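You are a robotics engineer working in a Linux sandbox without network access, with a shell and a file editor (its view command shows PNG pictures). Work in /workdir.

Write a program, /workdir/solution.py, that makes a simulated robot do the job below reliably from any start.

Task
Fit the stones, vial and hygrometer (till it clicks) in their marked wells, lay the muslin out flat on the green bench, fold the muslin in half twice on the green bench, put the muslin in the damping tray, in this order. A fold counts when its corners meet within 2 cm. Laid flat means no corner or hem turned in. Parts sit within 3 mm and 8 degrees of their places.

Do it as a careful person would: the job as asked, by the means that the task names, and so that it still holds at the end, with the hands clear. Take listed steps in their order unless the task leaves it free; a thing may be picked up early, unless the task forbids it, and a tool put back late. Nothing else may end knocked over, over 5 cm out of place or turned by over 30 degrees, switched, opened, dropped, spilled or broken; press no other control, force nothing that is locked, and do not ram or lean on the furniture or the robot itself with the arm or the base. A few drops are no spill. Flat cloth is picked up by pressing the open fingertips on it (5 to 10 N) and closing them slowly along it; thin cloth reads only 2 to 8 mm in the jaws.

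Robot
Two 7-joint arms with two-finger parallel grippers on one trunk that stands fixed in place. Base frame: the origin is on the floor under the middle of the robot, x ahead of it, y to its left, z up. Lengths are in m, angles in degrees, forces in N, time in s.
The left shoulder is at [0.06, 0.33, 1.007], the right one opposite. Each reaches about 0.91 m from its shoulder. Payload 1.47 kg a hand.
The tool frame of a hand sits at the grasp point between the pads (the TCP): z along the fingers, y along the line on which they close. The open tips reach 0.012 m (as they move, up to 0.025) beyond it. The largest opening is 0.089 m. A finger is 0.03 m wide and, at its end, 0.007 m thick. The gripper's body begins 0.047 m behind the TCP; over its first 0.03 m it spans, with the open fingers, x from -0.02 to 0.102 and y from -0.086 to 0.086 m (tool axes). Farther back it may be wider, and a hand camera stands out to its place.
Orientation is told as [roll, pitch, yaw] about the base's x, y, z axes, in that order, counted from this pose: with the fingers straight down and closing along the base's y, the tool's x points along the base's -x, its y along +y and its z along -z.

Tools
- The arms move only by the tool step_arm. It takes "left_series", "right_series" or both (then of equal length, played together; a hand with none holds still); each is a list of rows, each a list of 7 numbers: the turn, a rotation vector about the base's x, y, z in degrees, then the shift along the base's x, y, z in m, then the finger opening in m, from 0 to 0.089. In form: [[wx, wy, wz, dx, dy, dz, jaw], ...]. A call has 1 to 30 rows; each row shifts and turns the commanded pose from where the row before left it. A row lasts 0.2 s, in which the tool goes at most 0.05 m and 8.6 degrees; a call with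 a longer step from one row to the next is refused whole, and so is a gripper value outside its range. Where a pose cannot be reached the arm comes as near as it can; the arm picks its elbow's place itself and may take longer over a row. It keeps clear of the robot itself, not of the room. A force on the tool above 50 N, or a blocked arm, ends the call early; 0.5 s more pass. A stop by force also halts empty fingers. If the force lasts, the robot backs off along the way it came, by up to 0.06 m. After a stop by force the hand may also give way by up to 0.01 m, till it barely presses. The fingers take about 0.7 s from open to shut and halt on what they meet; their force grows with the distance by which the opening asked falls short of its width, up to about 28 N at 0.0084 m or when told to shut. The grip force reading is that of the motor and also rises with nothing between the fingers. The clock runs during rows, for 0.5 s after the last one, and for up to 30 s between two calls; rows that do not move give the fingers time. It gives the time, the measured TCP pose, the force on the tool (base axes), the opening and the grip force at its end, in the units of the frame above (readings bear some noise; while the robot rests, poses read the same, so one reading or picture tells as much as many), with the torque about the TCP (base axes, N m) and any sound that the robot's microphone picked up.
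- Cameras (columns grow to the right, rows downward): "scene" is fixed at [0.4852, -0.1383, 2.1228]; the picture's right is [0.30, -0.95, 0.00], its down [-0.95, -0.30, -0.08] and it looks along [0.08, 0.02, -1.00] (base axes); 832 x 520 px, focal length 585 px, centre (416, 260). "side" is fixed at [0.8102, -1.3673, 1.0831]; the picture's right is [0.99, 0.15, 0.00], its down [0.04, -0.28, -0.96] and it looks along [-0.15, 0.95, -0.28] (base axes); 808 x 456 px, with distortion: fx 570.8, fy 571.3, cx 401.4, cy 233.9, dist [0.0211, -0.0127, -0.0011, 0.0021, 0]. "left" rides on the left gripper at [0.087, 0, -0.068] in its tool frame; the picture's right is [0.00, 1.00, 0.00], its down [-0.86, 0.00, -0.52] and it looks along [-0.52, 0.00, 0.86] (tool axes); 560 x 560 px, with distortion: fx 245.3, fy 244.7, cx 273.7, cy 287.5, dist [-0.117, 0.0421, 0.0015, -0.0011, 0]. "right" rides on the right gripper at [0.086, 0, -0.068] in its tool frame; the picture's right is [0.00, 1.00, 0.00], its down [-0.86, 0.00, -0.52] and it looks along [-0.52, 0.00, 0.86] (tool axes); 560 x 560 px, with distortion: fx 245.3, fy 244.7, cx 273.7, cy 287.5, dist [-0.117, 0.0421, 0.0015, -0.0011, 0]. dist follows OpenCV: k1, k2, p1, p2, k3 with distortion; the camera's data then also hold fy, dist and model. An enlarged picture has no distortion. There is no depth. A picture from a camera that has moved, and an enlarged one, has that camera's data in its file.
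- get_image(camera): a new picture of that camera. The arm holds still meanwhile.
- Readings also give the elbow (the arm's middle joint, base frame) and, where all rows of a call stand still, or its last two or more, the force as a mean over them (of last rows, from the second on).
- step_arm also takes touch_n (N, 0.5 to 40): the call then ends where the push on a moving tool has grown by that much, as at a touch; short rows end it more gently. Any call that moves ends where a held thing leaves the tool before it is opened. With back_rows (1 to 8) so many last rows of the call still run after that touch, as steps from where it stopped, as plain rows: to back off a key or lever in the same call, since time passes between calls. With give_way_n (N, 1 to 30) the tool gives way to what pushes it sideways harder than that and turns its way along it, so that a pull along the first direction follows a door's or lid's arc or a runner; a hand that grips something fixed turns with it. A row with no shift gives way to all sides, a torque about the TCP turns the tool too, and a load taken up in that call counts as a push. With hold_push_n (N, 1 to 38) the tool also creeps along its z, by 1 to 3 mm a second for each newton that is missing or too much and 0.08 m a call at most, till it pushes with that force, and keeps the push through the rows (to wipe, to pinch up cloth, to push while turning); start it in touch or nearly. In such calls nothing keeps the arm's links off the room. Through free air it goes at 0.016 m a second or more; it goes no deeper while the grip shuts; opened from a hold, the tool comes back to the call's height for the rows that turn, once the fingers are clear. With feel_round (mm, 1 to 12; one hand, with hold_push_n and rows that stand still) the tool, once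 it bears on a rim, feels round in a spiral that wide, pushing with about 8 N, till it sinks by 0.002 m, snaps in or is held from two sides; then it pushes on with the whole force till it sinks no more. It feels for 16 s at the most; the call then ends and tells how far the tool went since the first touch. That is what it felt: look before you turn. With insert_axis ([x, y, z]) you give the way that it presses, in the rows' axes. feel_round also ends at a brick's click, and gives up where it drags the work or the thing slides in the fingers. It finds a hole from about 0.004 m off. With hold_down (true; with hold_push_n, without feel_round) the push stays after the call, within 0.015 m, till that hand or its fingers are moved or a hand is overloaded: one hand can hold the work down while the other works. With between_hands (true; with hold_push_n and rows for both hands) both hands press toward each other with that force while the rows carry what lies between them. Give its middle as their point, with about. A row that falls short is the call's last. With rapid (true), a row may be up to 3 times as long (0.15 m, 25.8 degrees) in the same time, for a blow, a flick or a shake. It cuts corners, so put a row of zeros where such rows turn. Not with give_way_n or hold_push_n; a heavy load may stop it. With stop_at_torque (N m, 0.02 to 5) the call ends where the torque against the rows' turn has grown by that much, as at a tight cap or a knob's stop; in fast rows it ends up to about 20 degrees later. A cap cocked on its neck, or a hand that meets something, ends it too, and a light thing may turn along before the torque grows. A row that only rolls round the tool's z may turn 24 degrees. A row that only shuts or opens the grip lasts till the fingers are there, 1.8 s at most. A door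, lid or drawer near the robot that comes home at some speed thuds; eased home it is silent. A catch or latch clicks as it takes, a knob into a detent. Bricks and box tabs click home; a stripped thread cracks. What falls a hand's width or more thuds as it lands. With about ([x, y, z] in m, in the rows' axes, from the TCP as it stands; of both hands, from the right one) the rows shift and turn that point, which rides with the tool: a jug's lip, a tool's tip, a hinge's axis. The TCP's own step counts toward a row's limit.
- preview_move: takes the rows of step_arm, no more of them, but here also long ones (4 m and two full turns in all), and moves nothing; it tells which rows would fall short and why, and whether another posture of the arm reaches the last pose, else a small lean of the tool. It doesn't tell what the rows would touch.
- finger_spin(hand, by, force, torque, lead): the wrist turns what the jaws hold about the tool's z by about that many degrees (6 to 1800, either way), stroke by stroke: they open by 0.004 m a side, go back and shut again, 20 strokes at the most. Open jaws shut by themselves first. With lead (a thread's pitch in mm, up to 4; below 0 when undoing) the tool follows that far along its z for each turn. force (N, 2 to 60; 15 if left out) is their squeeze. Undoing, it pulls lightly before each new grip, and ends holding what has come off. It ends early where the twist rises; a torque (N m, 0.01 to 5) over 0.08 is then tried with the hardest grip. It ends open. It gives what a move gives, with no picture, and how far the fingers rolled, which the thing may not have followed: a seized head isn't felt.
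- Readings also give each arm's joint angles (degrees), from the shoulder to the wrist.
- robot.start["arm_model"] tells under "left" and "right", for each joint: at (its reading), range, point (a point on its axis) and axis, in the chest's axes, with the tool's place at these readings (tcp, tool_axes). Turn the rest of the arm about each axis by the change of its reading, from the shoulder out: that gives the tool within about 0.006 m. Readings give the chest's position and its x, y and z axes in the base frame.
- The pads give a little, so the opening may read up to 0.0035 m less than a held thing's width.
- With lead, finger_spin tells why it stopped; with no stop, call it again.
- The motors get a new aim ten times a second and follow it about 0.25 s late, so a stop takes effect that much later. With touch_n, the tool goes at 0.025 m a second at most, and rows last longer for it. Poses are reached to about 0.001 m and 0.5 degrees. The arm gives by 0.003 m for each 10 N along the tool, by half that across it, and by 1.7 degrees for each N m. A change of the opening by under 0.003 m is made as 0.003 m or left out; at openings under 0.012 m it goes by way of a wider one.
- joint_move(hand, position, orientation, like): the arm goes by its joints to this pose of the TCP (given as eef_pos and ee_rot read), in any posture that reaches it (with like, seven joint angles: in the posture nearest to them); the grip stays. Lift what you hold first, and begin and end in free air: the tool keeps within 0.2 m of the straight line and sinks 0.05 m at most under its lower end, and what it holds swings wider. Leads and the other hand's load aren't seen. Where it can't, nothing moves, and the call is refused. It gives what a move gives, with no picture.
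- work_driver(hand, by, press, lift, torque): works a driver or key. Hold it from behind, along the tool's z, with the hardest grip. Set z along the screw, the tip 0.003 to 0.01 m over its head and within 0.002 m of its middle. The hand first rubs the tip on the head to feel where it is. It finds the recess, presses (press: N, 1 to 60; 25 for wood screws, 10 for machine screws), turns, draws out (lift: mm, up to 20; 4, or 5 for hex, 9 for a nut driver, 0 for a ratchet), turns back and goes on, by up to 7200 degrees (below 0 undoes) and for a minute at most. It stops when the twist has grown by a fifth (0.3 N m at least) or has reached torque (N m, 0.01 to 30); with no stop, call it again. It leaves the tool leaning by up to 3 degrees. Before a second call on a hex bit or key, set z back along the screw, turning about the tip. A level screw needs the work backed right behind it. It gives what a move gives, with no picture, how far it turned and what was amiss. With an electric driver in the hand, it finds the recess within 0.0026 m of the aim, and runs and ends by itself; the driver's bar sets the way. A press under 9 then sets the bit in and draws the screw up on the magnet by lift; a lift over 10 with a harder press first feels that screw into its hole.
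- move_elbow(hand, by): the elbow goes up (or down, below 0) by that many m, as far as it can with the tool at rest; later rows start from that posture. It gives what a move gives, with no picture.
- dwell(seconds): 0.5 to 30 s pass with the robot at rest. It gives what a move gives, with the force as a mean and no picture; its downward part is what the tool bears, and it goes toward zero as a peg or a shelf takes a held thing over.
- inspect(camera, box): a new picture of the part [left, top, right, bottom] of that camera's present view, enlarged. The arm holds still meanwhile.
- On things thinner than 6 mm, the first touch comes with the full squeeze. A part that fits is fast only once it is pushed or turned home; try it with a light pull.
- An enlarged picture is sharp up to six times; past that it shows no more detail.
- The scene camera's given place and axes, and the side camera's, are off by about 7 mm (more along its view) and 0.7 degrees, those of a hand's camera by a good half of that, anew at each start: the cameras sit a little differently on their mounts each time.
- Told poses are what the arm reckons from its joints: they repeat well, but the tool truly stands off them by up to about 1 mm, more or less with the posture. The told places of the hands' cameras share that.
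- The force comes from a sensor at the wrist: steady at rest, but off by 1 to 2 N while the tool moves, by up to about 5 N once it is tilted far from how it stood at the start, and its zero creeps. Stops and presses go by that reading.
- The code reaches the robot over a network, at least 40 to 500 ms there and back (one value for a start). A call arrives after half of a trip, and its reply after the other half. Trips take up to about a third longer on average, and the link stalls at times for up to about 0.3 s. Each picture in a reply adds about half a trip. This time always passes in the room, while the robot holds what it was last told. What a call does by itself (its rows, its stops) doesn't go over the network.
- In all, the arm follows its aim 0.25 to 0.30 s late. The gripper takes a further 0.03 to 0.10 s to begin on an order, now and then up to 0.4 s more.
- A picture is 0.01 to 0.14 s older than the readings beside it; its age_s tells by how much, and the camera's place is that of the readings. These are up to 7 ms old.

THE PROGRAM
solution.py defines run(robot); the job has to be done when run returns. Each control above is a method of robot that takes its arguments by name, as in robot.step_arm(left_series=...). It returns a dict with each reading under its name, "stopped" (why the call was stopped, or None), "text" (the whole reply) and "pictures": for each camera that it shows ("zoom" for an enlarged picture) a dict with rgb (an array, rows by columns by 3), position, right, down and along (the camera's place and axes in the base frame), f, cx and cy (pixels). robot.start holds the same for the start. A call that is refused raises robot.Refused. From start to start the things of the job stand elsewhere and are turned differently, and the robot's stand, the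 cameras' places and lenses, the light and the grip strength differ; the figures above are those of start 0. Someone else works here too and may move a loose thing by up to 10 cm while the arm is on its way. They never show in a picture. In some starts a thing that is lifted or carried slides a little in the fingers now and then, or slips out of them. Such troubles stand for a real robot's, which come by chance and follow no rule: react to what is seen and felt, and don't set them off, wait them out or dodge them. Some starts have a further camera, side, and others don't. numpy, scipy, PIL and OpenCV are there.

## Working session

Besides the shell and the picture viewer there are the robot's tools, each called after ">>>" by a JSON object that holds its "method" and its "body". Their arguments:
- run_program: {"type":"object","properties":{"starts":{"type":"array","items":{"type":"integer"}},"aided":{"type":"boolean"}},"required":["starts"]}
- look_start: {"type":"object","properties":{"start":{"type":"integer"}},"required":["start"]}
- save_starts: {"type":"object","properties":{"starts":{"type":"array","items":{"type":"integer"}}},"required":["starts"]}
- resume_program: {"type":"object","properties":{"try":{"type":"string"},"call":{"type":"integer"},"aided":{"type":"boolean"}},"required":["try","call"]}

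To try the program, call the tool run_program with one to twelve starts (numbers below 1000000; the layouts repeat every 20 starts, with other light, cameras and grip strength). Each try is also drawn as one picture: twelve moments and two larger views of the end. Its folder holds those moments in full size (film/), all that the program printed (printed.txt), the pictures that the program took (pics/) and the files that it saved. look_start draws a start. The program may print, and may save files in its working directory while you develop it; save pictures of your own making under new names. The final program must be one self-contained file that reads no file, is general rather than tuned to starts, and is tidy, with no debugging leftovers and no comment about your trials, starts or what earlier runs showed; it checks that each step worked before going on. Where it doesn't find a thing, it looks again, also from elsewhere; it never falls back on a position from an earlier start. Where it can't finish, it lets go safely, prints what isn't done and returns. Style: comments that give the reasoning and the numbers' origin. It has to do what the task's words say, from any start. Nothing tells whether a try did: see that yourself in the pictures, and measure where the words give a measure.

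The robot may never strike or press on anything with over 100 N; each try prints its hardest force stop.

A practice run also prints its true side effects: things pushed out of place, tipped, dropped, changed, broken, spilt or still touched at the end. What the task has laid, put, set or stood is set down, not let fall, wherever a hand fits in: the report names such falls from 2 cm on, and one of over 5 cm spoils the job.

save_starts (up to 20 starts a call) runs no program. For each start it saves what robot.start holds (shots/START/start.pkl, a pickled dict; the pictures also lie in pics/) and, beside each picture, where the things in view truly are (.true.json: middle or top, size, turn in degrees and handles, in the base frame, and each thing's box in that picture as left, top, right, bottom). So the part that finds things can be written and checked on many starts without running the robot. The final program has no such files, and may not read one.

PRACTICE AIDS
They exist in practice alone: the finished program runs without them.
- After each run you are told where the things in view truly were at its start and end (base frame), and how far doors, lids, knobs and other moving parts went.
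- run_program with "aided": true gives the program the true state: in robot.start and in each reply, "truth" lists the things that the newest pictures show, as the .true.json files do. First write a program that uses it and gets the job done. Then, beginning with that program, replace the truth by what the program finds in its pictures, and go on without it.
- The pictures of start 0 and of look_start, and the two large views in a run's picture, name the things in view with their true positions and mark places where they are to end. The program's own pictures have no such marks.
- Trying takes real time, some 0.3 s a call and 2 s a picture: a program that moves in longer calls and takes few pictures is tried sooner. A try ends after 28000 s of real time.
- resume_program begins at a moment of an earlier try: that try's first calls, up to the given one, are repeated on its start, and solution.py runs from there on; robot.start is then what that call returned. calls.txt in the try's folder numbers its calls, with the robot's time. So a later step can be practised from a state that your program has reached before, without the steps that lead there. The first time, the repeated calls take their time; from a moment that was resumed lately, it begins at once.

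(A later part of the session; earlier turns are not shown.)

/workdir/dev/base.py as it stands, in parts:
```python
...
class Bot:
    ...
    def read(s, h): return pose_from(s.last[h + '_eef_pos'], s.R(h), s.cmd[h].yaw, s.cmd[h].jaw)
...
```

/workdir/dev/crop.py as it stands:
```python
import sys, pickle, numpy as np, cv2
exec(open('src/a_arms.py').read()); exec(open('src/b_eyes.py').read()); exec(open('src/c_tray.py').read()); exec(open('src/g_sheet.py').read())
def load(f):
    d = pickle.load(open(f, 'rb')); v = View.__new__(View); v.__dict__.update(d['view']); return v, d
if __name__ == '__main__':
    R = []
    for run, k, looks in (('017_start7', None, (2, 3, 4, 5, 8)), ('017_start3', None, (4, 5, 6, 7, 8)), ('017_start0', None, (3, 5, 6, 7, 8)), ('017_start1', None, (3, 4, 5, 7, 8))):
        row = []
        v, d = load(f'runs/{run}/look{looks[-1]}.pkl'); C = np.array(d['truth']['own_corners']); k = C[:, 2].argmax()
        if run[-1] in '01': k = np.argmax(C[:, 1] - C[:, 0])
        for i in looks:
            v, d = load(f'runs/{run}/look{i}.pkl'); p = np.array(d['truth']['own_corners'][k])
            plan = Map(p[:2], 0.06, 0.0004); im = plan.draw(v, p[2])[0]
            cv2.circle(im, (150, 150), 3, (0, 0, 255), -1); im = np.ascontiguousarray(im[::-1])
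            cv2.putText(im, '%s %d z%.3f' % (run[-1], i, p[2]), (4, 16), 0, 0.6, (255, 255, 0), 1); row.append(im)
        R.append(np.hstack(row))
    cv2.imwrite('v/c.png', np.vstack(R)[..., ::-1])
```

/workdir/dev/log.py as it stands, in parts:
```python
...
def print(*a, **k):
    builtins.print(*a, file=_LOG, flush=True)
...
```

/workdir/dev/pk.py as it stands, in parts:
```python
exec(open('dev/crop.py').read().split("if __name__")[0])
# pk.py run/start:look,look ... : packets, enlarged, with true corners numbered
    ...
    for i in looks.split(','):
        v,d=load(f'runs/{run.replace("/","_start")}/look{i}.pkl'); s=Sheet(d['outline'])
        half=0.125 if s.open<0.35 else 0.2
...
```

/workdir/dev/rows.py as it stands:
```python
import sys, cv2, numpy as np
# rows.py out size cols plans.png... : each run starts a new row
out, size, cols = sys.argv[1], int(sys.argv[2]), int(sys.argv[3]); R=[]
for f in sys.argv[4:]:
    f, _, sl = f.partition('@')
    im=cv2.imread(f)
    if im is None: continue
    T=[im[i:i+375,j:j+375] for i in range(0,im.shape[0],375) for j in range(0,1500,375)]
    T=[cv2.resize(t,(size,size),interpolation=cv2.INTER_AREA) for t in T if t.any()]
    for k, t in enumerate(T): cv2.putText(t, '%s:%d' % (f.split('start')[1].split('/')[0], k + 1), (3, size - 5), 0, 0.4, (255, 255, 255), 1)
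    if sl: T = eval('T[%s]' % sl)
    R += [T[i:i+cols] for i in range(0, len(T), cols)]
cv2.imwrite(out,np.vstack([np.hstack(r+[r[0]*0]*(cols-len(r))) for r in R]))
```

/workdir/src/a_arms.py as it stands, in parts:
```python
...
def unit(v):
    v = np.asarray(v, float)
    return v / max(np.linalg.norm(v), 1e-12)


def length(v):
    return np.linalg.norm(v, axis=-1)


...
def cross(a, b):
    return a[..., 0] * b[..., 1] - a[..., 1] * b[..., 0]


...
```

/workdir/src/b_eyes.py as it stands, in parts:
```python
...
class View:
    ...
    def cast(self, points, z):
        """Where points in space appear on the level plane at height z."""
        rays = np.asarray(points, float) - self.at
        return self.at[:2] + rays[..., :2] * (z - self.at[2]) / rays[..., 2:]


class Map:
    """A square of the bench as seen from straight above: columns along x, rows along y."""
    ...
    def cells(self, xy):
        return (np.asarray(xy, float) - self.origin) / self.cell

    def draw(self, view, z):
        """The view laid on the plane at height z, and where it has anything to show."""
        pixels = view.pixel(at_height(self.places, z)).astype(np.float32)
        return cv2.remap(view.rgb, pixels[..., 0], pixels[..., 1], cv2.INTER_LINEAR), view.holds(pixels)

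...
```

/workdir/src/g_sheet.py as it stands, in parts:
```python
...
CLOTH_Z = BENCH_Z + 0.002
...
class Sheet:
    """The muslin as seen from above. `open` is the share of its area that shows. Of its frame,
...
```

View /workdir/v/m.png

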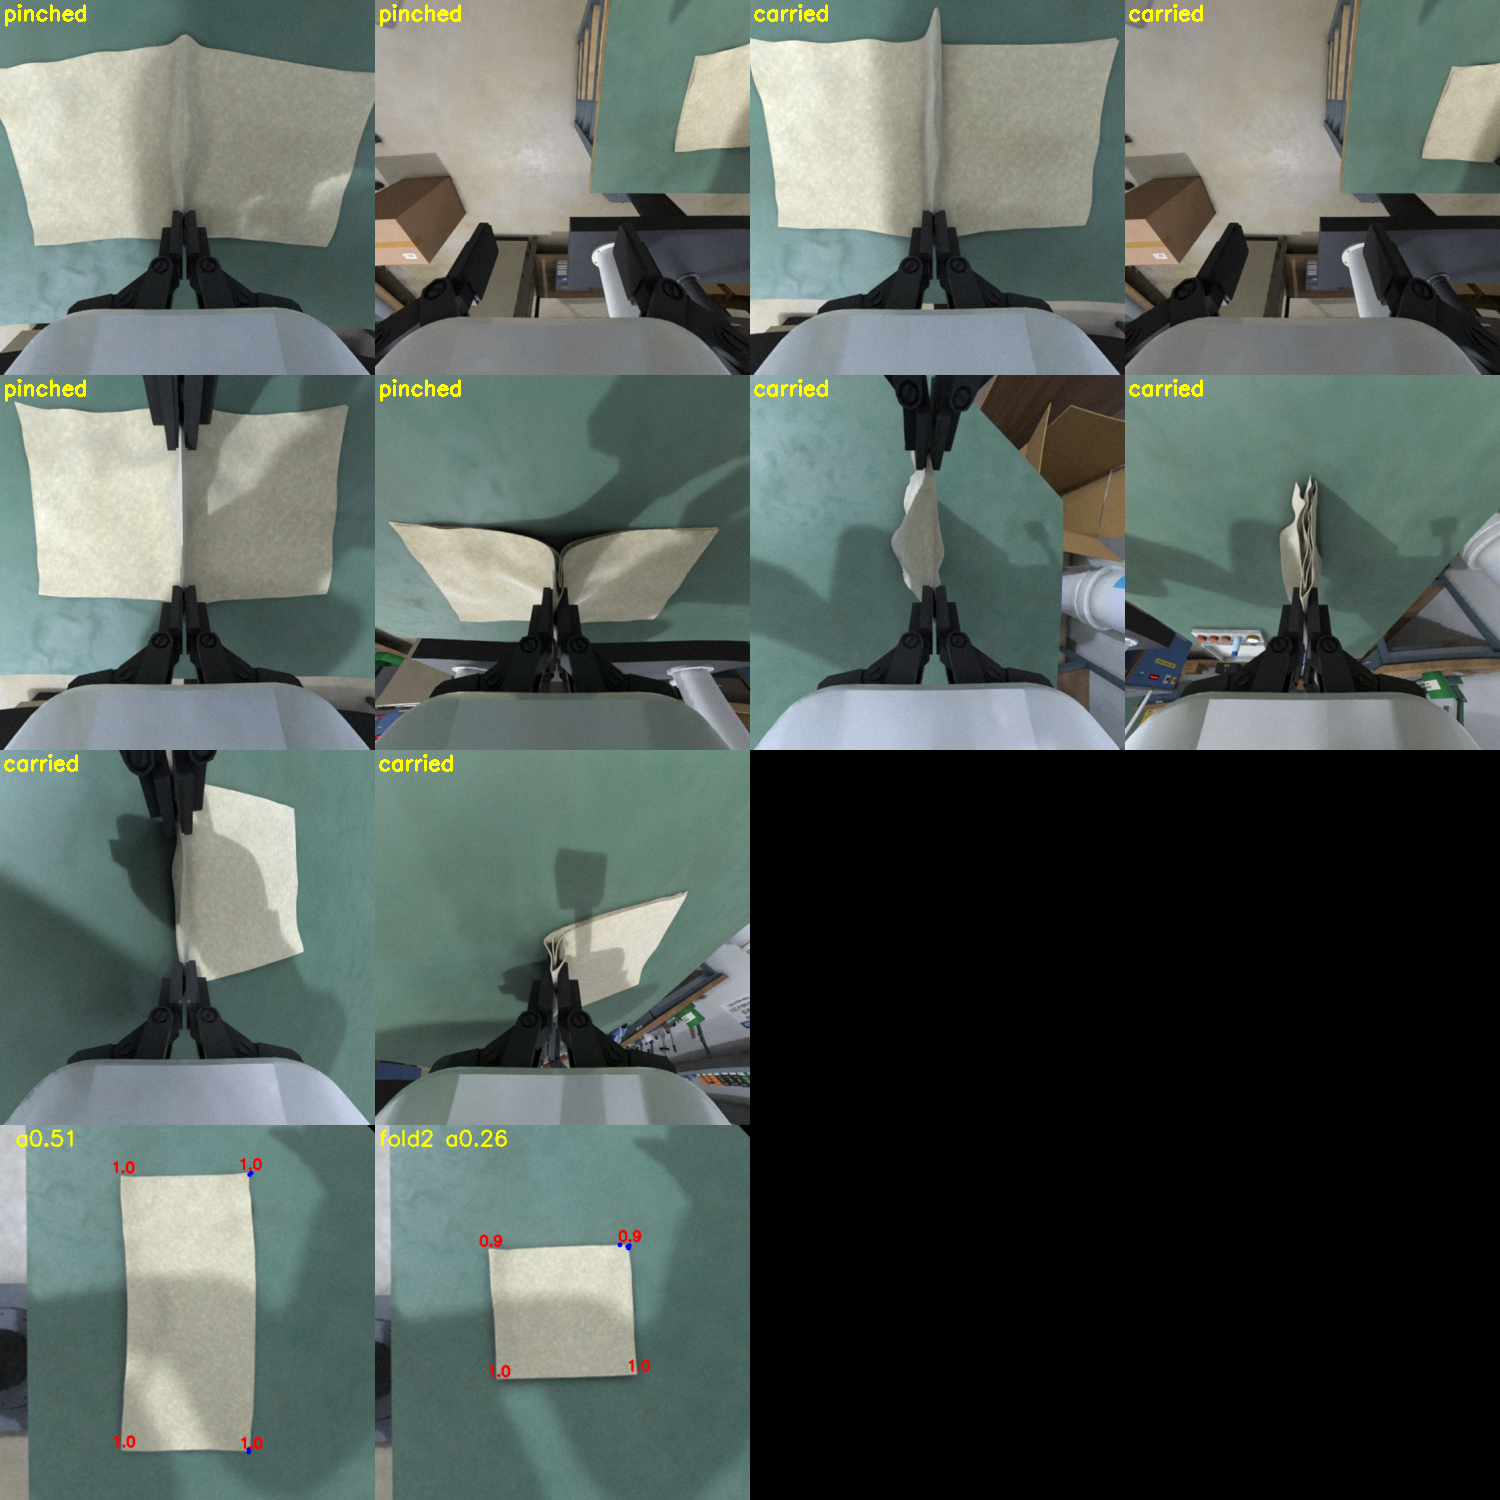

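```bash
cd /workdir && cat > dev/sh.py <<'E'
exec(open('dev/crop.py').read().split("if __name__")[0])
# sh.py run/start:look,look ... : the four corners of each sheet, enlarged
T=[]
for a in sys.argv[1:]:
    run,looks=a.split(':')
    for i in looks.split(','):
        v,d=load(f'runs/{run.replace("/","_start")}/look{i}.pkl'); s=Sheet(d['outline'])
        C=np.array(d['truth'].get('own_corners',[[0,0,0]]))
        for c in ('nr','fr','fl','nl'):
            w=np.array([1 if c[0]=='f' else -1, 1 if c[1]=='l' else -1]); k=np.argmax(s.frame@w); p=s.frame[k]
            plan=Map(p-0.03*w,0.06,0.0005); im=plan.draw(v,CLOTH_Z)[0]
            im=np.clip((im.astype(float)-40)*1.35,0,255).astype(np.uint8)
            q=C[np.argmin(length(C[:,:2]-p))]
            cv2.circle(im,tuple(map(int,plan.cells(v.cast(q,CLOTH_Z)))),3,(0,0,255),-1); cv2.circle(im,tuple(map(int,plan.cells(p))),2,(255,0,0),-1)
            im=np.ascontiguousarray(im[::-1]); cv2.putText(im,'%s:%s %s %s z%.0f g%.0f'%(run[4:],i,c,d['tag'][:6],(q[2]-0.73)*1e3,s.gaps[k]*1e3),(4,16),0,0.5,(255,255,0),1); T.append(im)
T+=[T[0]*0]*(-len(T)%8)
cv2.imwrite('v/m.png',np.vstack([np.hstack(T[i:i+8]) for i in range(0,len(T),8)])[...,::-1])
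E
python dev/sh.py 036/315:29,30,31 036/319:23,24,25 036/318:19 036/312:7 036/323:9,17,22,28
```

```text
(no output)
```

View /workdir/v/m.png

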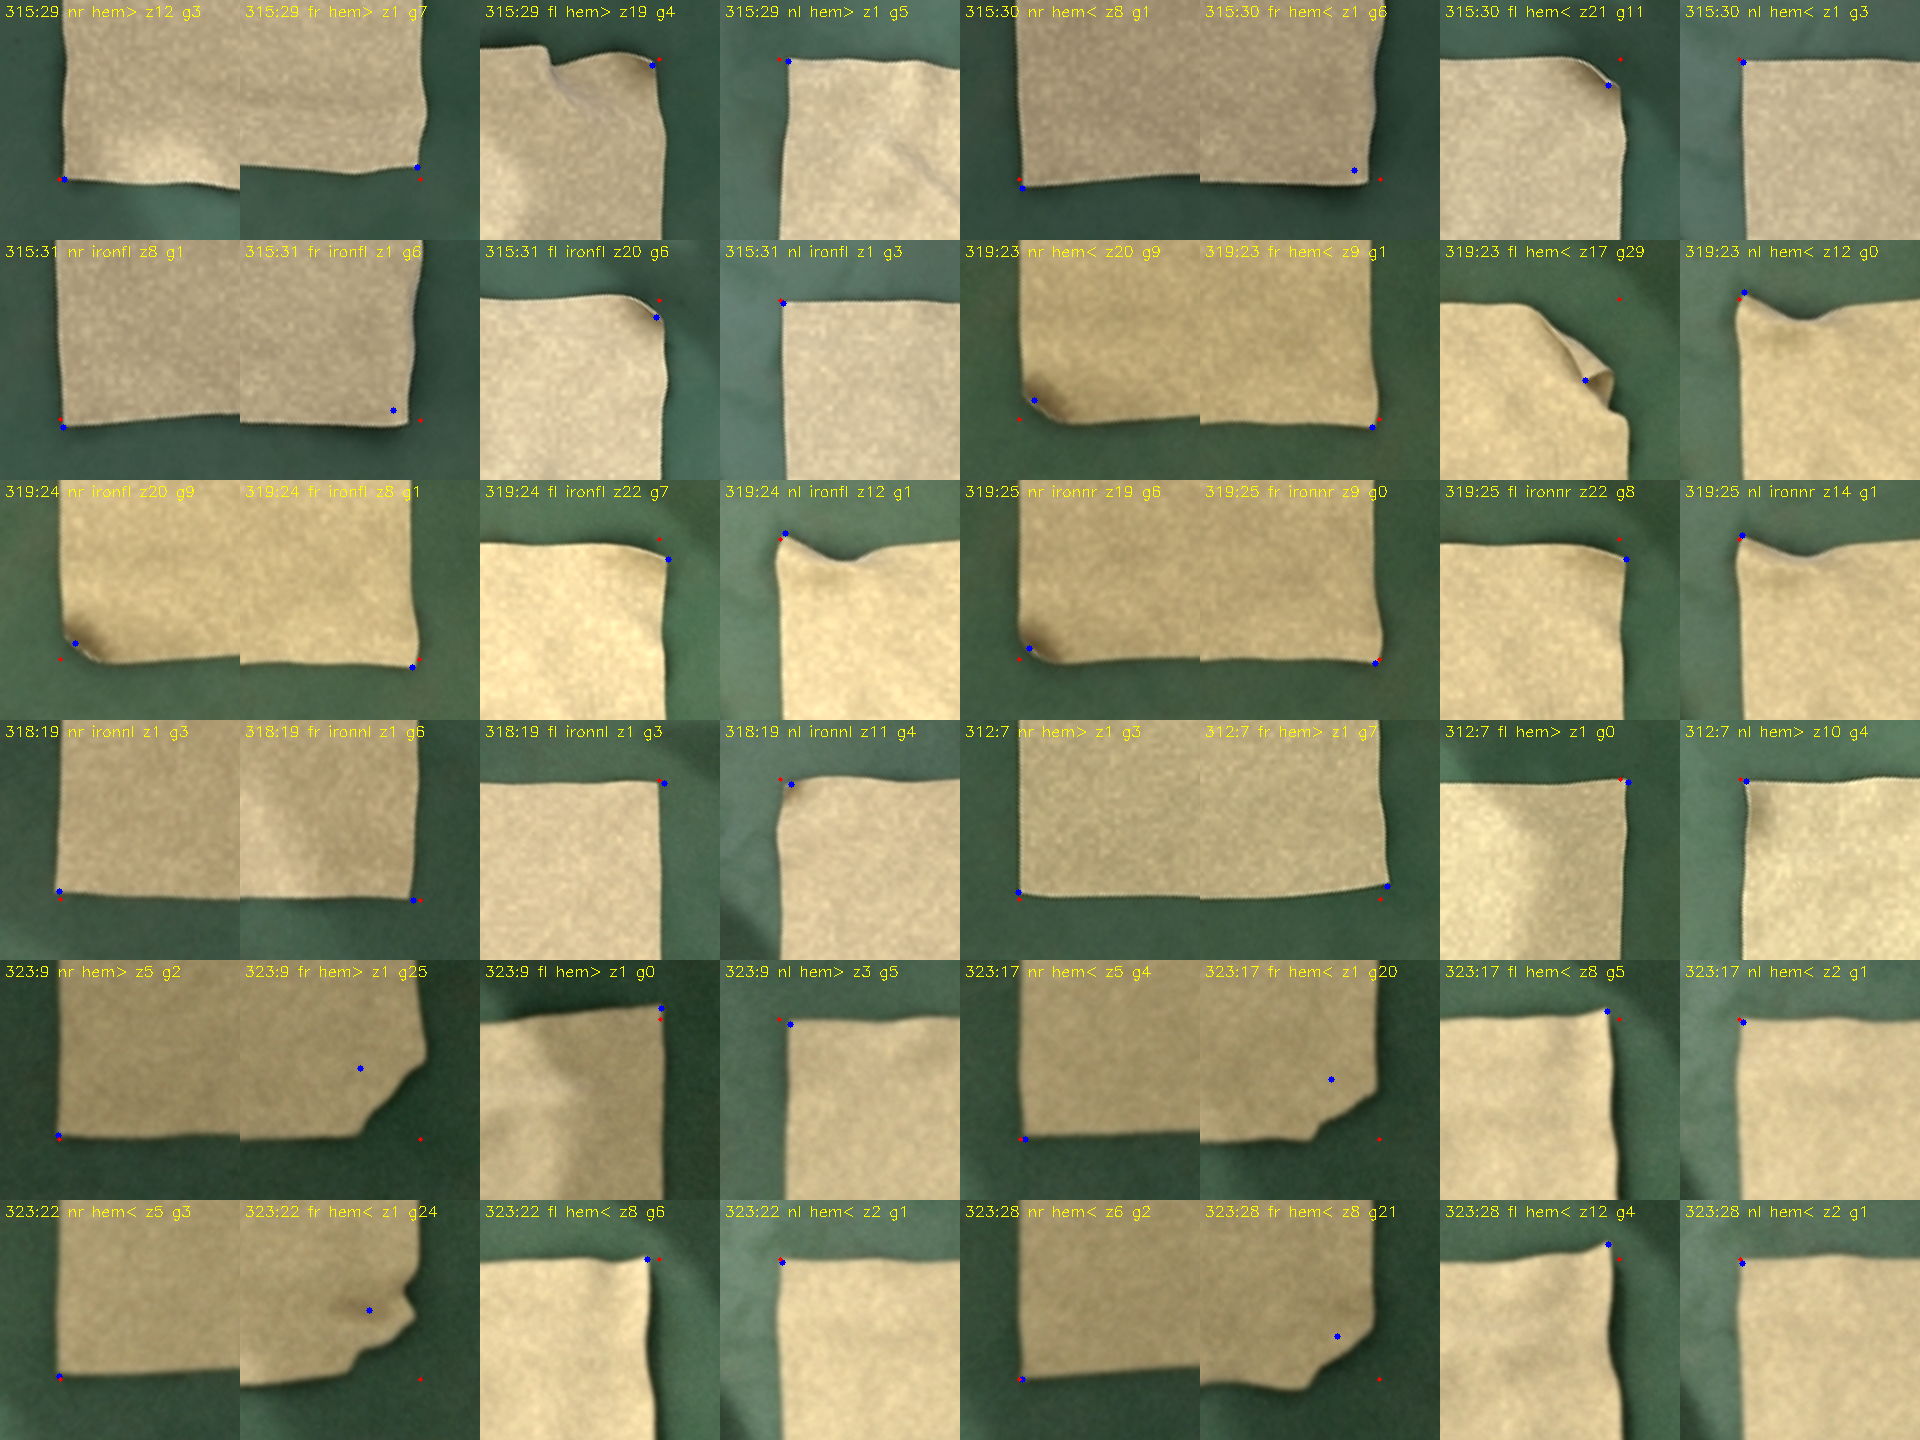

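```bash
cd /workdir && cat > dev/curl.py <<'E'
import glob
exec(open('dev/crop.py').read().split("if __name__")[0])
for run in sorted(sum((glob.glob('runs/'+a) for a in sys.argv[1:]),[])):
    n=1; print(run)
    while True:
        try: v,d=load(f'{run}/look{n}.pkl')
        except FileNotFoundError: break
        n+=1
        if 'own_corners' not in d['truth']: continue
        s=Sheet(d['outline']); C=np.array(d['truth']['own_corners'])
        if s.open<0.62: continue
        face='+' if np.sum(cross(C[:,:2],np.roll(C[:,:2],-1,0)))>0 else '-'
        out=[]
        for q in C:
            k=np.argmin(length(s.frame-q[:2])); w=s.frame[k]-s.centre
            out.append('%s%s in%3.0f z%2.0f g%2.0f'%('nf'[int(w[0]>0)],'rl'[int(w[1]>0)],1e3*(s.frame[k]-q[:2])@unit(w),(q[2]-0.73)*1e3,s.gaps[k]*1e3))
        print('%2d %-7s a%.2f %s  '%(n-1,d['tag'][:7],s.open,face),' | '.join(out))
E
python dev/curl.py '036_start31[2-9]' '036_start32[02]'
```

```text
runs/036_start312
 5 hem>    a0.86 -   fr in  1 z 1 g 5 | nr in 62 z 1 g22 | nl in  5 z 3 g 5 | fl in 12 z 4 g11
 6 flip<   a0.72 +   nr in 58 z 4 g 2 | fr in  6 z 1 g10 | fl in  4 z 1 g 6 | nl in 79 z 1 g11
 7 hem>    a1.00 +   nr in  2 z 1 g 3 | fr in  2 z 1 g 7 | fl in -2 z 1 g 0 | nl in  6 z10 g 4
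runs/036_start313
 8 quart<  a0.87 -   nr in  7 z 1 g 8 | nl in  1 z 1 g11 | fl in 33 z 2 g16 | fr in 27 z 1 g22
 9 flip>   a0.64 +   fr in 82 z 2 g10 | fl in  7 z 1 g 0 | nl in  9 z 5 g18 | nr in 26 z14 g26
10 hem<    a0.94 +   fr in  5 z 6 g 4 | fl in  7 z 1 g10 | nl in  5 z 1 g 8 | nr in  6 z11 g 4
11 ironfl  a1.01 +   fr in  5 z 5 g 3 | fl in -0 z 1 g 1 | nl in  3 z 1 g 5 | nr in  7 z10 g 5
runs/036_start314
 4 rough<  a0.90 +   nl in 12 z 1 g14 | nr in  8 z 1 g 9 | fr in  6 z 4 g10 | fl in 76 z 1 g46
 5 flip>   a0.73 -   fl in 54 z 2 g 0 | fr in 74 z 1 g19 | nr in  8 z 1 g 8 | nl in 14 z10 g15
 6 hem<    a1.00 -   fl in  4 z 1 g 7 | fr in  8 z 1 g10 | nr in  8 z 1 g 8 | nl in  2 z 1 g 3
 7 ironfr  a1.00 -   fl in  4 z 1 g 8 | fr in  3 z 1 g 5 | nr in  7 z 1 g 8 | nl in  2 z 1 g 3
 8 ironnr  a1.01 -   fl in  5 z 1 g 7 | fr in  4 z 1 g 5 | nr in  2 z 1 g 4 | nl in  4 z 1 g 5
runs/036_start315
 3 rough>  a0.64 -   fr in128 z 7 g 0 | fr in -1 z 1 g 2 | nl in 90 z 1 g91 | fl in 17 z 8 g 0
 4 hem<    a1.00 -   fr in  1 z 1 g 5 | nr in  0 z 1 g 2 | nl in -1 z 1 g 1 | fl in 13 z17 g 4
20 rough<  a0.78 -   fr in 12 z 1 g16 | nr in 62 z 1 g33 | nl in 42 z 1 g11 | fl in 40 z30 g26
21 hem<    a0.78 -   fr in 22 z 1 g12 | nr in 61 z 1 g26 | nl in 27 z 1 g 7 | fl in 40 z31 g28
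22 hem>    a0.83 -   fr in 23 z 1 g13 | nr in 76 z 0 g29 | nl in  6 z 1 g11 | fl in 32 z15 g11
23 flip<   a0.70 +   nr in 70 z 4 g 7 | fr in  4 z 1 g 7 | fl in  6 z 1 g 9 | nl in 49 z13 g11
24 hem>    a0.98 +   nr in 10 z20 g 8 | fr in  5 z 1 g 8 | fl in -1 z 1 g 0 | nl in 34 z 1 g22
25 ironnl  a0.99 +   nr in 11 z20 g 9 | fr in  5 z 1 g 8 | fl in -1 z 1 g 0 | nl in 26 z 1 g15
26 ironnl  a0.99 +   nr in 11 z19 g 9 | fr in  5 z 1 g 7 | fl in -0 z 1 g 1 | nl in 23 z 1 g13
27 ironnr  a0.98 +   nr in -1 z14 g 0 | fr in  3 z 1 g 7 | fl in  1 z 1 g 2 | nl in 23 z 1 g13
28 flip<   a0.72 -   fr in -4 z 1 g 1 | nr in 76 z 3 g17 | nl in 45 z 2 g12 | fl in 26 z12 g16
29 hem>    a0.96 -   fr in  5 z 1 g 7 | nr in  4 z12 g 3 | nl in  3 z 1 g 5 | fl in 17 z19 g 4
30 hem<    a0.99 -   fr in 12 z 1 g 6 | nr in  0 z 8 g 1 | nl in  2 z 1 g 3 | fl in 24 z21 g11
31 ironfl  a0.99 -   fr in 12 z 1 g 6 | nr in  1 z 8 g 1 | nl in  2 z 1 g 3 | fl in 18 z20 g 6
runs/036_start316
 5 rough<  a0.73 +   nr in 29 z 2 g30 | fr in 76 z 2 g39 | fl in 79 z 1 g26 | nl in 12 z20 g 2
 6 quart>  a0.94 +   fr in  0 z 4 g 3 | fl in 64 z 1 g33 | nl in  5 z 1 g 6 | nr in  5 z18 g 2
 7 ironfl  a0.95 +   fr in  1 z 4 g 3 | fl in 65 z 1 g32 | nl in  6 z 1 g 7 | nr in  5 z18 g 2
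 8 hem<    a0.96 +   fr in -2 z 4 g 1 | fl in 66 z 1 g33 | nl in  6 z 1 g 9 | nr in -1 z 4 g 0
 9 ironfl  a0.97 +   fr in -2 z 4 g 2 | fl in 67 z 1 g34 | nl in  6 z 1 g 9 | nr in -1 z 5 g 0
10 ironnl  a0.97 +   fr in -1 z 4 g 1 | fl in 67 z 1 g35 | nl in  2 z 1 g 6 | nr in -0 z 4 g 0
11 flip>   a0.75 -   nr in  4 z 1 g 5 | nl in 67 z 6 g35 | fl in 61 z 2 g 2 | fr in 57 z 2 g20
12         a0.73 -   nr in  8 z 5 g 8 | nl in 63 z 8 g34 | fl in 59 z 2 g 3 | fr in 58 z 2 g21
13 hem<    a1.00 -   nr in  1 z 7 g 0 | nl in 61 z16 g31 | fl in  2 z 1 g 5 | fr in  6 z 1 g 7
14 ironnl  a1.01 -   nr in  2 z 6 g 1 | nl in -1 z 9 g 0 | fl in  2 z 1 g 6 | fr in  5 z 1 g 7
runs/036_start317
 6 rough>  a0.78 +   nr in 51 z 2 g58 | fr in 31 z 1 g39 | fl in-32 z 3 g 0 | nl in 16 z 1 g 0
 7 quart>  a0.96 +   fr in  8 z 2 g 9 | fl in 24 z 1 g15 | nl in 13 z 2 g12 | nr in  3 z 1 g 4
 8 ironfl  a0.98 +   fr in  6 z 2 g 7 | fl in 11 z 1 g11 | nl in 10 z 2 g 8 | nr in  2 z 1 g 4
 9 ironfl  a0.98 +   fr in  6 z 2 g 7 | fl in 10 z 1 g11 | nl in 10 z 2 g 8 | nr in  2 z 1 g 4
10 ironnl  a0.98 +   fr in  5 z 2 g 7 | fl in 10 z 1 g11 | nl in  3 z 1 g 3 | nr in  3 z 1 g 4
11 hem<    a0.97 +   fr in  3 z 2 g 4 | fl in 16 z 1 g17 | nl in  3 z 1 g 4 | nr in -3 z 4 g 0
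12 ironfl  a0.97 +   fr in  3 z 2 g 4 | fl in 14 z 1 g16 | nl in  4 z 1 g 5 | nr in -3 z 4 g 0
13 flip>   a0.77 -   nr in  6 z 1 g 8 | nl in  7 z 1 g10 | fl in 38 z 1 g 0 | fr in 76 z 1 g17
14 hem<    a0.99 -   nr in 15 z 1 g21 | nl in  3 z 2 g 5 | fl in  5 z 1 g 4 | fr in  3 z 1 g 5
15 ironnr  a0.97 -   nr in  8 z 1 g13 | nl in  4 z 2 g 4 | fl in  7 z 1 g 6 | fr in  4 z 1 g 5
16 ironnr  a0.97 -   nr in  9 z 1 g15 | nl in  3 z 2 g 3 | fl in  6 z 1 g 6 | fr in  3 z 1 g 5
17 hem>    a0.95 -   nr in  3 z 3 g 5 | nl in  7 z 2 g 8 | fl in 13 z 1 g 1 | fr in  5 z 1 g 7
18 flip<   a0.74 +   fr in 26 z 1 g18 | fl in  8 z 3 g 8 | nl in 70 z 4 g23 | nr in 37 z 1 g 0
19 hem>    a0.98 +   fr in 20 z 1 g12 | fl in -1 z 1 g 0 | nl in  7 z 1 g 7 | nr in  2 z 1 g 7
20 ironfr  a0.98 +   fr in 11 z 1 g11 | fl in  0 z 1 g 0 | nl in  7 z 1 g 7 | nr in  2 z 1 g 7
21 hem<    a0.95 +   fr in 24 z 1 g14 | fl in  3 z 1 g 4 | nl in  2 z 2 g 1 | nr in  4 z 4 g 4
22 ironfr  a0.96 +   fr in  7 z 1 g 9 | fl in  2 z 1 g 2 | nl in  2 z 2 g 2 | nr in  3 z 4 g 4
23 ironfr  a0.96 +   fr in  6 z 1 g 8 | fl in  2 z 1 g 2 | nl in  2 z 2 g 2 | nr in  4 z 4 g 4
24 quart>  a0.98 +   fl in 33 z 1 g10 | nl in  6 z 1 g 7 | nr in  2 z 1 g 4 | fr in  5 z 2 g 5
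25 ironfl  a0.97 +   fl in 43 z 1 g17 | nl in  5 z 1 g 5 | nr in  2 z 1 g 5 | fr in  3 z 2 g 5
26 hem<    a0.96 +   fl in 11 z 1 g11 | nl in -2 z 2 g 0 | nr in 29 z 1 g 9 | fr in  8 z 3 g 9
27 ironfl  a0.96 +   fl in  9 z 1 g 9 | nl in -2 z 2 g 0 | nr in 29 z 1 g10 | fr in  7 z 3 g 8
28 ironnr  a0.96 +   fl in 10 z 1 g 9 | nl in -2 z 2 g 0 | nr in 31 z 1 g10 | fr in  7 z 3 g 7
runs/036_start318
 4 rough<  a0.76 -   fl in 48 z 1 g 0 | fr in 11 z 1 g17 | nr in 22 z 1 g22 | nl in 23 z30 g 2
 5 quart>  a0.97 -   nl in  4 z 1 g 4 | fl in 14 z 1 g10 | fr in  4 z 1 g10 | nr in 34 z31 g19
 6 ironnr  a0.99 -   nl in  4 z 1 g 4 | fl in 14 z 0 g 9 | fr in -0 z 1 g 5 | nr in  3 z14 g 2
 7 ironfl  a0.99 -   nl in  5 z 1 g 4 | fl in 15 z 1 g11 | fr in -0 z 1 g 6 | nr in  3 z15 g 2
 8 hem<    a0.95 -   nl in 32 z 1 g10 | fl in 13 z 1 g12 | fr in  5 z 1 g10 | nr in -1 z 1 g 0
 9 ironfl  a0.98 -   nl in 25 z 1 g12 | fl in 13 z 1 g11 | fr in  2 z 1 g 7 | nr in -1 z 2 g 0
10 ironnl  a0.97 -   nl in 18 z 1 g 6 | fl in  8 z 1 g 7 | fr in  4 z 1 g 9 | nr in  0 z 2 g 0
11 ironfr  a0.97 -   nl in 17 z 1 g 6 | fl in  8 z 1 g 7 | fr in -4 z 1 g 1 | nr in  0 z 3 g 0
12 hem>    a0.99 -   nl in  6 z 3 g 4 | fl in 15 z 0 g10 | fr in -2 z 1 g 6 | nr in  2 z 1 g 1
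13 ironfl  a0.99 -   nl in  6 z 3 g 5 | fl in 16 z 1 g12 | fr in -3 z 1 g 5 | nr in  1 z 1 g 1
14 hem<    a1.01 -   nl in  3 z 1 g 3 | fl in 15 z 1 g10 | fr in -2 z 1 g 4 | nr in  1 z 1 g 3
15 ironfl  a1.00 -   nl in  3 z 1 g 3 | fl in 17 z 1 g13 | fr in -1 z 1 g 5 | nr in  2 z 1 g 2
16 flip>   a0.75 +   fl in 55 z 2 g 0 | nl in 16 z12 g10 | nr in  5 z 1 g 5 | fr in 56 z 2 g 6
17 hem<    a1.01 +   fl in -2 z 1 g 3 | nl in 36 z 2 g33 | nr in  2 z 1 g 3 | fr in  0 z 1 g 6
18 ironnl  a1.00 +   fl in -1 z 1 g 3 | nl in 38 z 1 g29 | nr in  3 z 2 g 3 | fr in  1 z 1 g 6
19 ironnl  a1.01 +   fl in -1 z 1 g 3 | nl in 10 z11 g 4 | nr in  3 z 1 g 3 | fr in  2 z 1 g 6
26 rough<  a0.71 +   nr in 37 z 2 g37 | fr in 15 z10 g16 | nl in 68 z20 g55 | nl in 56 z 0 g 2
27 quart>  a0.94 +   fr in  5 z 1 g13 | fl in  1 z 8 g 3 | nl in 12 z 8 g 9 | nr in 34 z 1 g26
28 ironnr  a0.91 +   fr in  2 z 1 g 8 | fl in  7 z 8 g 7 | nl in 12 z 8 g 6 | nr in 53 z 1 g20
29 flip<   a0.77 -   nr in 71 z 1 g 7 | nl in 66 z 8 g 7 | fl in  3 z 1 g 7 | fr in 17 z16 g15
30 hem>    a0.98 -   nr in  8 z 5 g 7 | nl in 11 z 1 g 9 | fl in -5 z 1 g 0 | fr in  4 z 1 g10
31 ironfr  a0.98 -   nr in  9 z 5 g 7 | nl in 11 z 1 g 9 | fl in -4 z 1 g 1 | fr in -1 z 1 g 5
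runs/036_start319
 6 rough>  a0.96 -   fl in  1 z 1 g 5 | fr in  3 z 1 g 6 | nr in 23 z 1 g11 | nl in 13 z 1 g14
 7 ironnl  a0.97 -   fl in  2 z 1 g 6 | fr in  4 z 1 g 6 | nr in 24 z 1 g13 | nl in  9 z 1 g10
 8 ironnr  a0.95 -   fl in  3 z 1 g 6 | fr in  3 z 1 g 5 | nr in  9 z 1 g 0 | nl in  8 z 1 g 8
 9 ironnl  a0.96 -   fl in  3 z 1 g 6 | fr in  3 z 1 g 5 | nr in 11 z 1 g 0 | nl in  8 z 1 g 9
10 flip<   a0.75 +   nl in 74 z 8 g 1 | nr in 62 z 2 g15 | fr in  6 z11 g 5 | fl in  2 z 2 g 4
11 hem>    a1.00 +   nl in  3 z 3 g 3 | nr in  4 z 3 g 3 | fr in  2 z 8 g 3 | fl in -2 z 5 g 0
22 rough>  a0.76 -   nl in 12 z 8 g13 | fl in 86 z 1 g 6 | fr in -9 z 2 g 0 | nr in 31 z24 g23
23 hem<    a0.98 -   nl in  4 z12 g 0 | fl in 48 z17 g29 | fr in  3 z 9 g 1 | nr in 19 z20 g 9
24 ironfl  a0.99 -   nl in  4 z12 g 1 | fl in 15 z22 g 7 | fr in  3 z 8 g 1 | nr in 18 z20 g 9
25 ironnr  a1.00 -   nl in  5 z14 g 1 | fl in 15 z22 g 8 | fr in  4 z 9 g 0 | nr in 14 z19 g 6
33 rough>  a0.83 +   nr in 40 z 1 g43 | fr in 76 z12 g16 | fl in  8 z 1 g20 | nl in 28 z 1 g16
34 hem<    a0.88 +   nr in 13 z 1 g14 | fr in 24 z 1 g 9 | fl in -2 z 1 g11 | nl in 18 z 1 g 7
runs/036_start320
 4 hem<    a1.00 +   nr in  6 z 1 g 6 | fr in 21 z 5 g20 | fl in  5 z 1 g 7 | nl in  1 z 7 g 0
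 5 flip>   a0.75 -   fr in 55 z 2 g 2 | nr in 14 z 1 g14 | nl in 11 z 8 g10 | fl in 69 z 2 g12
 6 hem<    a1.03 -   fr in  2 z 1 g 6 | nr in  2 z 1 g 3 | nl in  8 z 2 g 5 | fl in  1 z 1 g 2
runs/036_start322
 3 rough>  a0.70 -   fr in 45 z 4 g 0 | nr in  8 z 3 g 7 | nl in 17 z 1 g18 | fl in 71 z12 g 7
 4 hem<    a0.99 -   fr in 11 z 1 g16 | nr in  4 z 2 g 3 | nl in -1 z 1 g 0 | fl in 32 z 1 g 6
 5 ironfr  a0.99 -   fr in 10 z 1 g16 | nr in  3 z 2 g 3 | nl in -1 z 1 g 0 | fl in 32 z 1 g 6
 6 flip>   a0.76 +   nr in  3 z 1 g 4 | fr in 80 z 4 g 5 | fl in 39 z 1 g 8 | nl in  7 z 7 g 9
 7 hem<    a1.02 +   nr in  1 z 1 g 1 | fr in  4 z 1 g 5 | fl in  1 z 1 g 5 | nl in  2 z 2 g 2
```

```bash
cd /workdir && for f in dev/x[1-7].py dev/y[12].py; do echo "=== $f"; grep -nE "^def |\"\"\"|#" $f | head -12; done; sed -n 1,60p dev/y1.py; sed -n 1,60p dev/y2.py
```

```text
=== dev/x1.py
2:def run(robot):
8:        a, b = C[1], C[2]                      # far edge, from the right corner
=== dev/x2.py
2:def test(place, h, hem, into, inset, gap=0.012, tilt=0, push=7, near=90, rows=7):
29:def run(robot):
=== dev/x3.py
2:def run(robot):
=== dev/x4.py
2:def run(robot):
=== dev/x5.py
2:def run(robot):
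=== dev/x6.py
2:def corner_shot(c, k, tag, h):
15:def spread(c, h, inner, way, push, jaw=0.06):
23:def run(robot):
=== dev/x7.py
2:def corner_shot(c, k, tag, h):
15:def spread(c, h, inner, way, push, jaw=0.06):
24:def rub(c, h, p, way, push, far=0.03):
32:def lift_drag(c, h, p, inward):
40:def run(robot):
=== dev/y1.py
3:def shake_test(place, handler):
27:def fold_test(place, handler):
44:def run(robot):
=== dev/y2.py
3:def flip_test(place, handler):
18:def fold_test(place, handler):
38:def run(robot):

ROUNDS = 5
def shake_test(place, handler):
    arms = place.arms; F = Flattener(handler); sheet = handler.look()
    order = np.argsort(sheet.frame[:, 0])
    pinches = hem_pinches(sheet, *sorted(sheet.frame[order[2:]], key=lambda p: -p[1]))
    print(handler.arrange(pinches))
    carry, state = handler.carry, {'n': 0}
    def hooked(pinches, stations, **o):
        state['n'] += 1
        if state['n'] == 2:
            base = {h: arms.cmd[h] for h in HANDS}
            at = lambda dx, dz: {h: base[h].but(p=base[h].p + [dx - 0.04, 0, dz]) for h in HANDS}
            def shake(tag, steps):
                t = arms.reply['time']
                print(tag, arms.play({h: [at(*s)[h] for s in steps] for h in HANDS}, rapid=True), arms.reply['time'] - t, len(steps) * 0.2)
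                arms.go(at(0, 0), rest=5); corners(place, tag); snap(place, 'left', tag)
            arms.go(at(0, 0), rest=3); corners(place, 'hang'); snap(place, 'left', 'hang')
            shake('vert', [(0, 0.1), (0, -0.03)] * 6 + [(0, 0)])
            shake('hor1', [(0.07, 0.02), (-0.07, 0.02)] * 6 + [(0, 0)])
            shake('hor2', [(0.14, 0.02), (0, 0.02), (-0.1, 0.02), (0.02, 0.02)] * 4 + [(0, 0)])
        return carry(pinches, stations, **o)
    handler.carry = hooked
    F.lay(pinches, sheet, True); handler.carry = carry
    handler.look()

def fold_test(place, handler):
    arms = place.arms; folder = Folder(handler); sheet = handler.look(); corners(place, 'strip')
    middles = (sheet.frame + np.roll(sheet.frame, -1, 0)) / 2
    k = np.argmin(middles[:, 0]); line = middles[k - 2] - middles[k]
    hanging = length(middles[k - 1] - middles[k - 3]) / 2
    pinch = Pinch('left', middles[k] + 0.02 * unit(line), left_of(unit(line)), 0.045, draw=False)
    print(handler.arrange([pinch]), handler.pinch([pinch], sheet, 1, half=0.12)); corners(place, 'crease pinch'); snap(place, 'left', 'crease')
    pose = arms.cmd['left']; low = pose.but(z=pose.z - 0.026)
    arms.go({'left': [low, low.but(jaw=0.015), low.but(jaw=0.034)]}, step=0.015, rest=1); snap(place, 'left', 'opened')
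    goal = low.but(xy=low.xy + line / 2 - 0.02 * unit(line), jaw=0.034)
    arms.go({'left': goal}, step=0.015); snap(place, 'left', 'moved'); corners(place, 'moved')
    arms.touch_down('left', 0.745); pose = arms.cmd['left']
    arms.play({'left': [pose.but(jaw=j) for j in [0.034, 0.034, 0.029, 0.024, 0.019, 0.014, 0, 0]]}, hold_push_n=6)
    arms.go({'left': arms.cmd['left'].but(z=arms.cmd['left'].z + 0.03)}); corners(place, 'centre pinch'); snap(place, 'left', 'centre')
    print(folder.halve([pinch], hanging, np.array([0.5, handler.middle - 0.1]), np.array([0, -1.0]))); note('fold2')
    finish(place, handler, folder, handler.look())

def run(robot):
    import traceback
    try:
        place, handler = resumed(robot)
        (fold_test if truth_of(place)['lies_open'] < 0.6 else shake_test)(place, handler)
    except Exception:
        print(traceback.format_exc())

ROUNDS = 5
def flip_test(place, handler):
    arms = place.arms; F = Flattener(handler); sheet = handler.look()
    order = np.argsort(sheet.frame[:, 0])
    pinches = hem_pinches(sheet, *sorted(sheet.frame[order[2:]], key=lambda p: -p[1]))
    print(handler.arrange(pinches))
    F.lay(pinches, sheet, True, True); snap(place, 'left', 'released')
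    sheet = handler.look(); corners(place, 'flipped')
    order = np.argsort(sheet.frame[:, 0]); a, b = sheet.frame[order[2:]]
    inward = left_of(unit(b - a)) * np.sign(cross(b - a, sheet.centre - a))
    F.wipe(sheet, (a + b) / 2 + 0.055 * inward, inward); note('wipe far')
    sheet = handler.look(); corners(place, 'wiped')
    for _ in range(4):
        if sheet.gaps.max() < 0.007: break
        F.iron(sheet, np.argmax(sheet.gaps)); sheet = handler.look(); corners(place, 'ironed')

def fold_test(place, handler):
    arms = place.arms; folder = Folder(handler); sheet = handler.look(); corners(place, 'strip')
    middles = (sheet.frame + np.roll(sheet.frame, -1, 0)) / 2
    k = np.argmin(middles[:, 0]); line = middles[k - 2] - middles[k]
    hanging = length(middles[k - 1] - middles[k - 3]) / 2
    pinch = Pinch('left', middles[k] + 0.045 * unit(line), left_of(unit(line)), 0.045, draw=False)
    print(handler.arrange([pinch]), handler.pinch([pinch], sheet, 1, half=0.12)); corners(place, 'pinch'); snap(place, 'left', 'pinch')
    carry, state = handler.carry, {'n': 0}
    def hooked(pinches, stations, **o):
        state['n'] += 1
        if state['n'] == 2:
            corners(place, 'hang'); snap(place, 'left', 'hang'); snap(place, 'side' if 'side' in arms.robot.start['pictures'] else 'scene', 'hang', [250, 130, 450, 330])
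            for each in stations:
                carry(pinches, [each], **o); corners(place, 'way'); snap(place, 'left', 'way')
            return True
        return carry(pinches, stations, **o)
    handler.carry = hooked
    print(folder.halve([pinch], hanging, np.array([0.5, handler.middle - 0.1]), np.array([0, -1.0]))); note('fold2')
    handler.look()

def run(robot):
    import traceback
    try:
        place, handler = resumed(robot)
        (fold_test if truth_of(place)['lies_open'] < 0.6 else flip_test)(place, handler)
    except Exception:
        print(traceback.format_exc())
```

```bash
cd /workdir && python dev/rows.py v/a.png 240 8 runs/036_start317/plans.png@5: runs/036_start321/plans.png@:24
```

```text
(no output)
```

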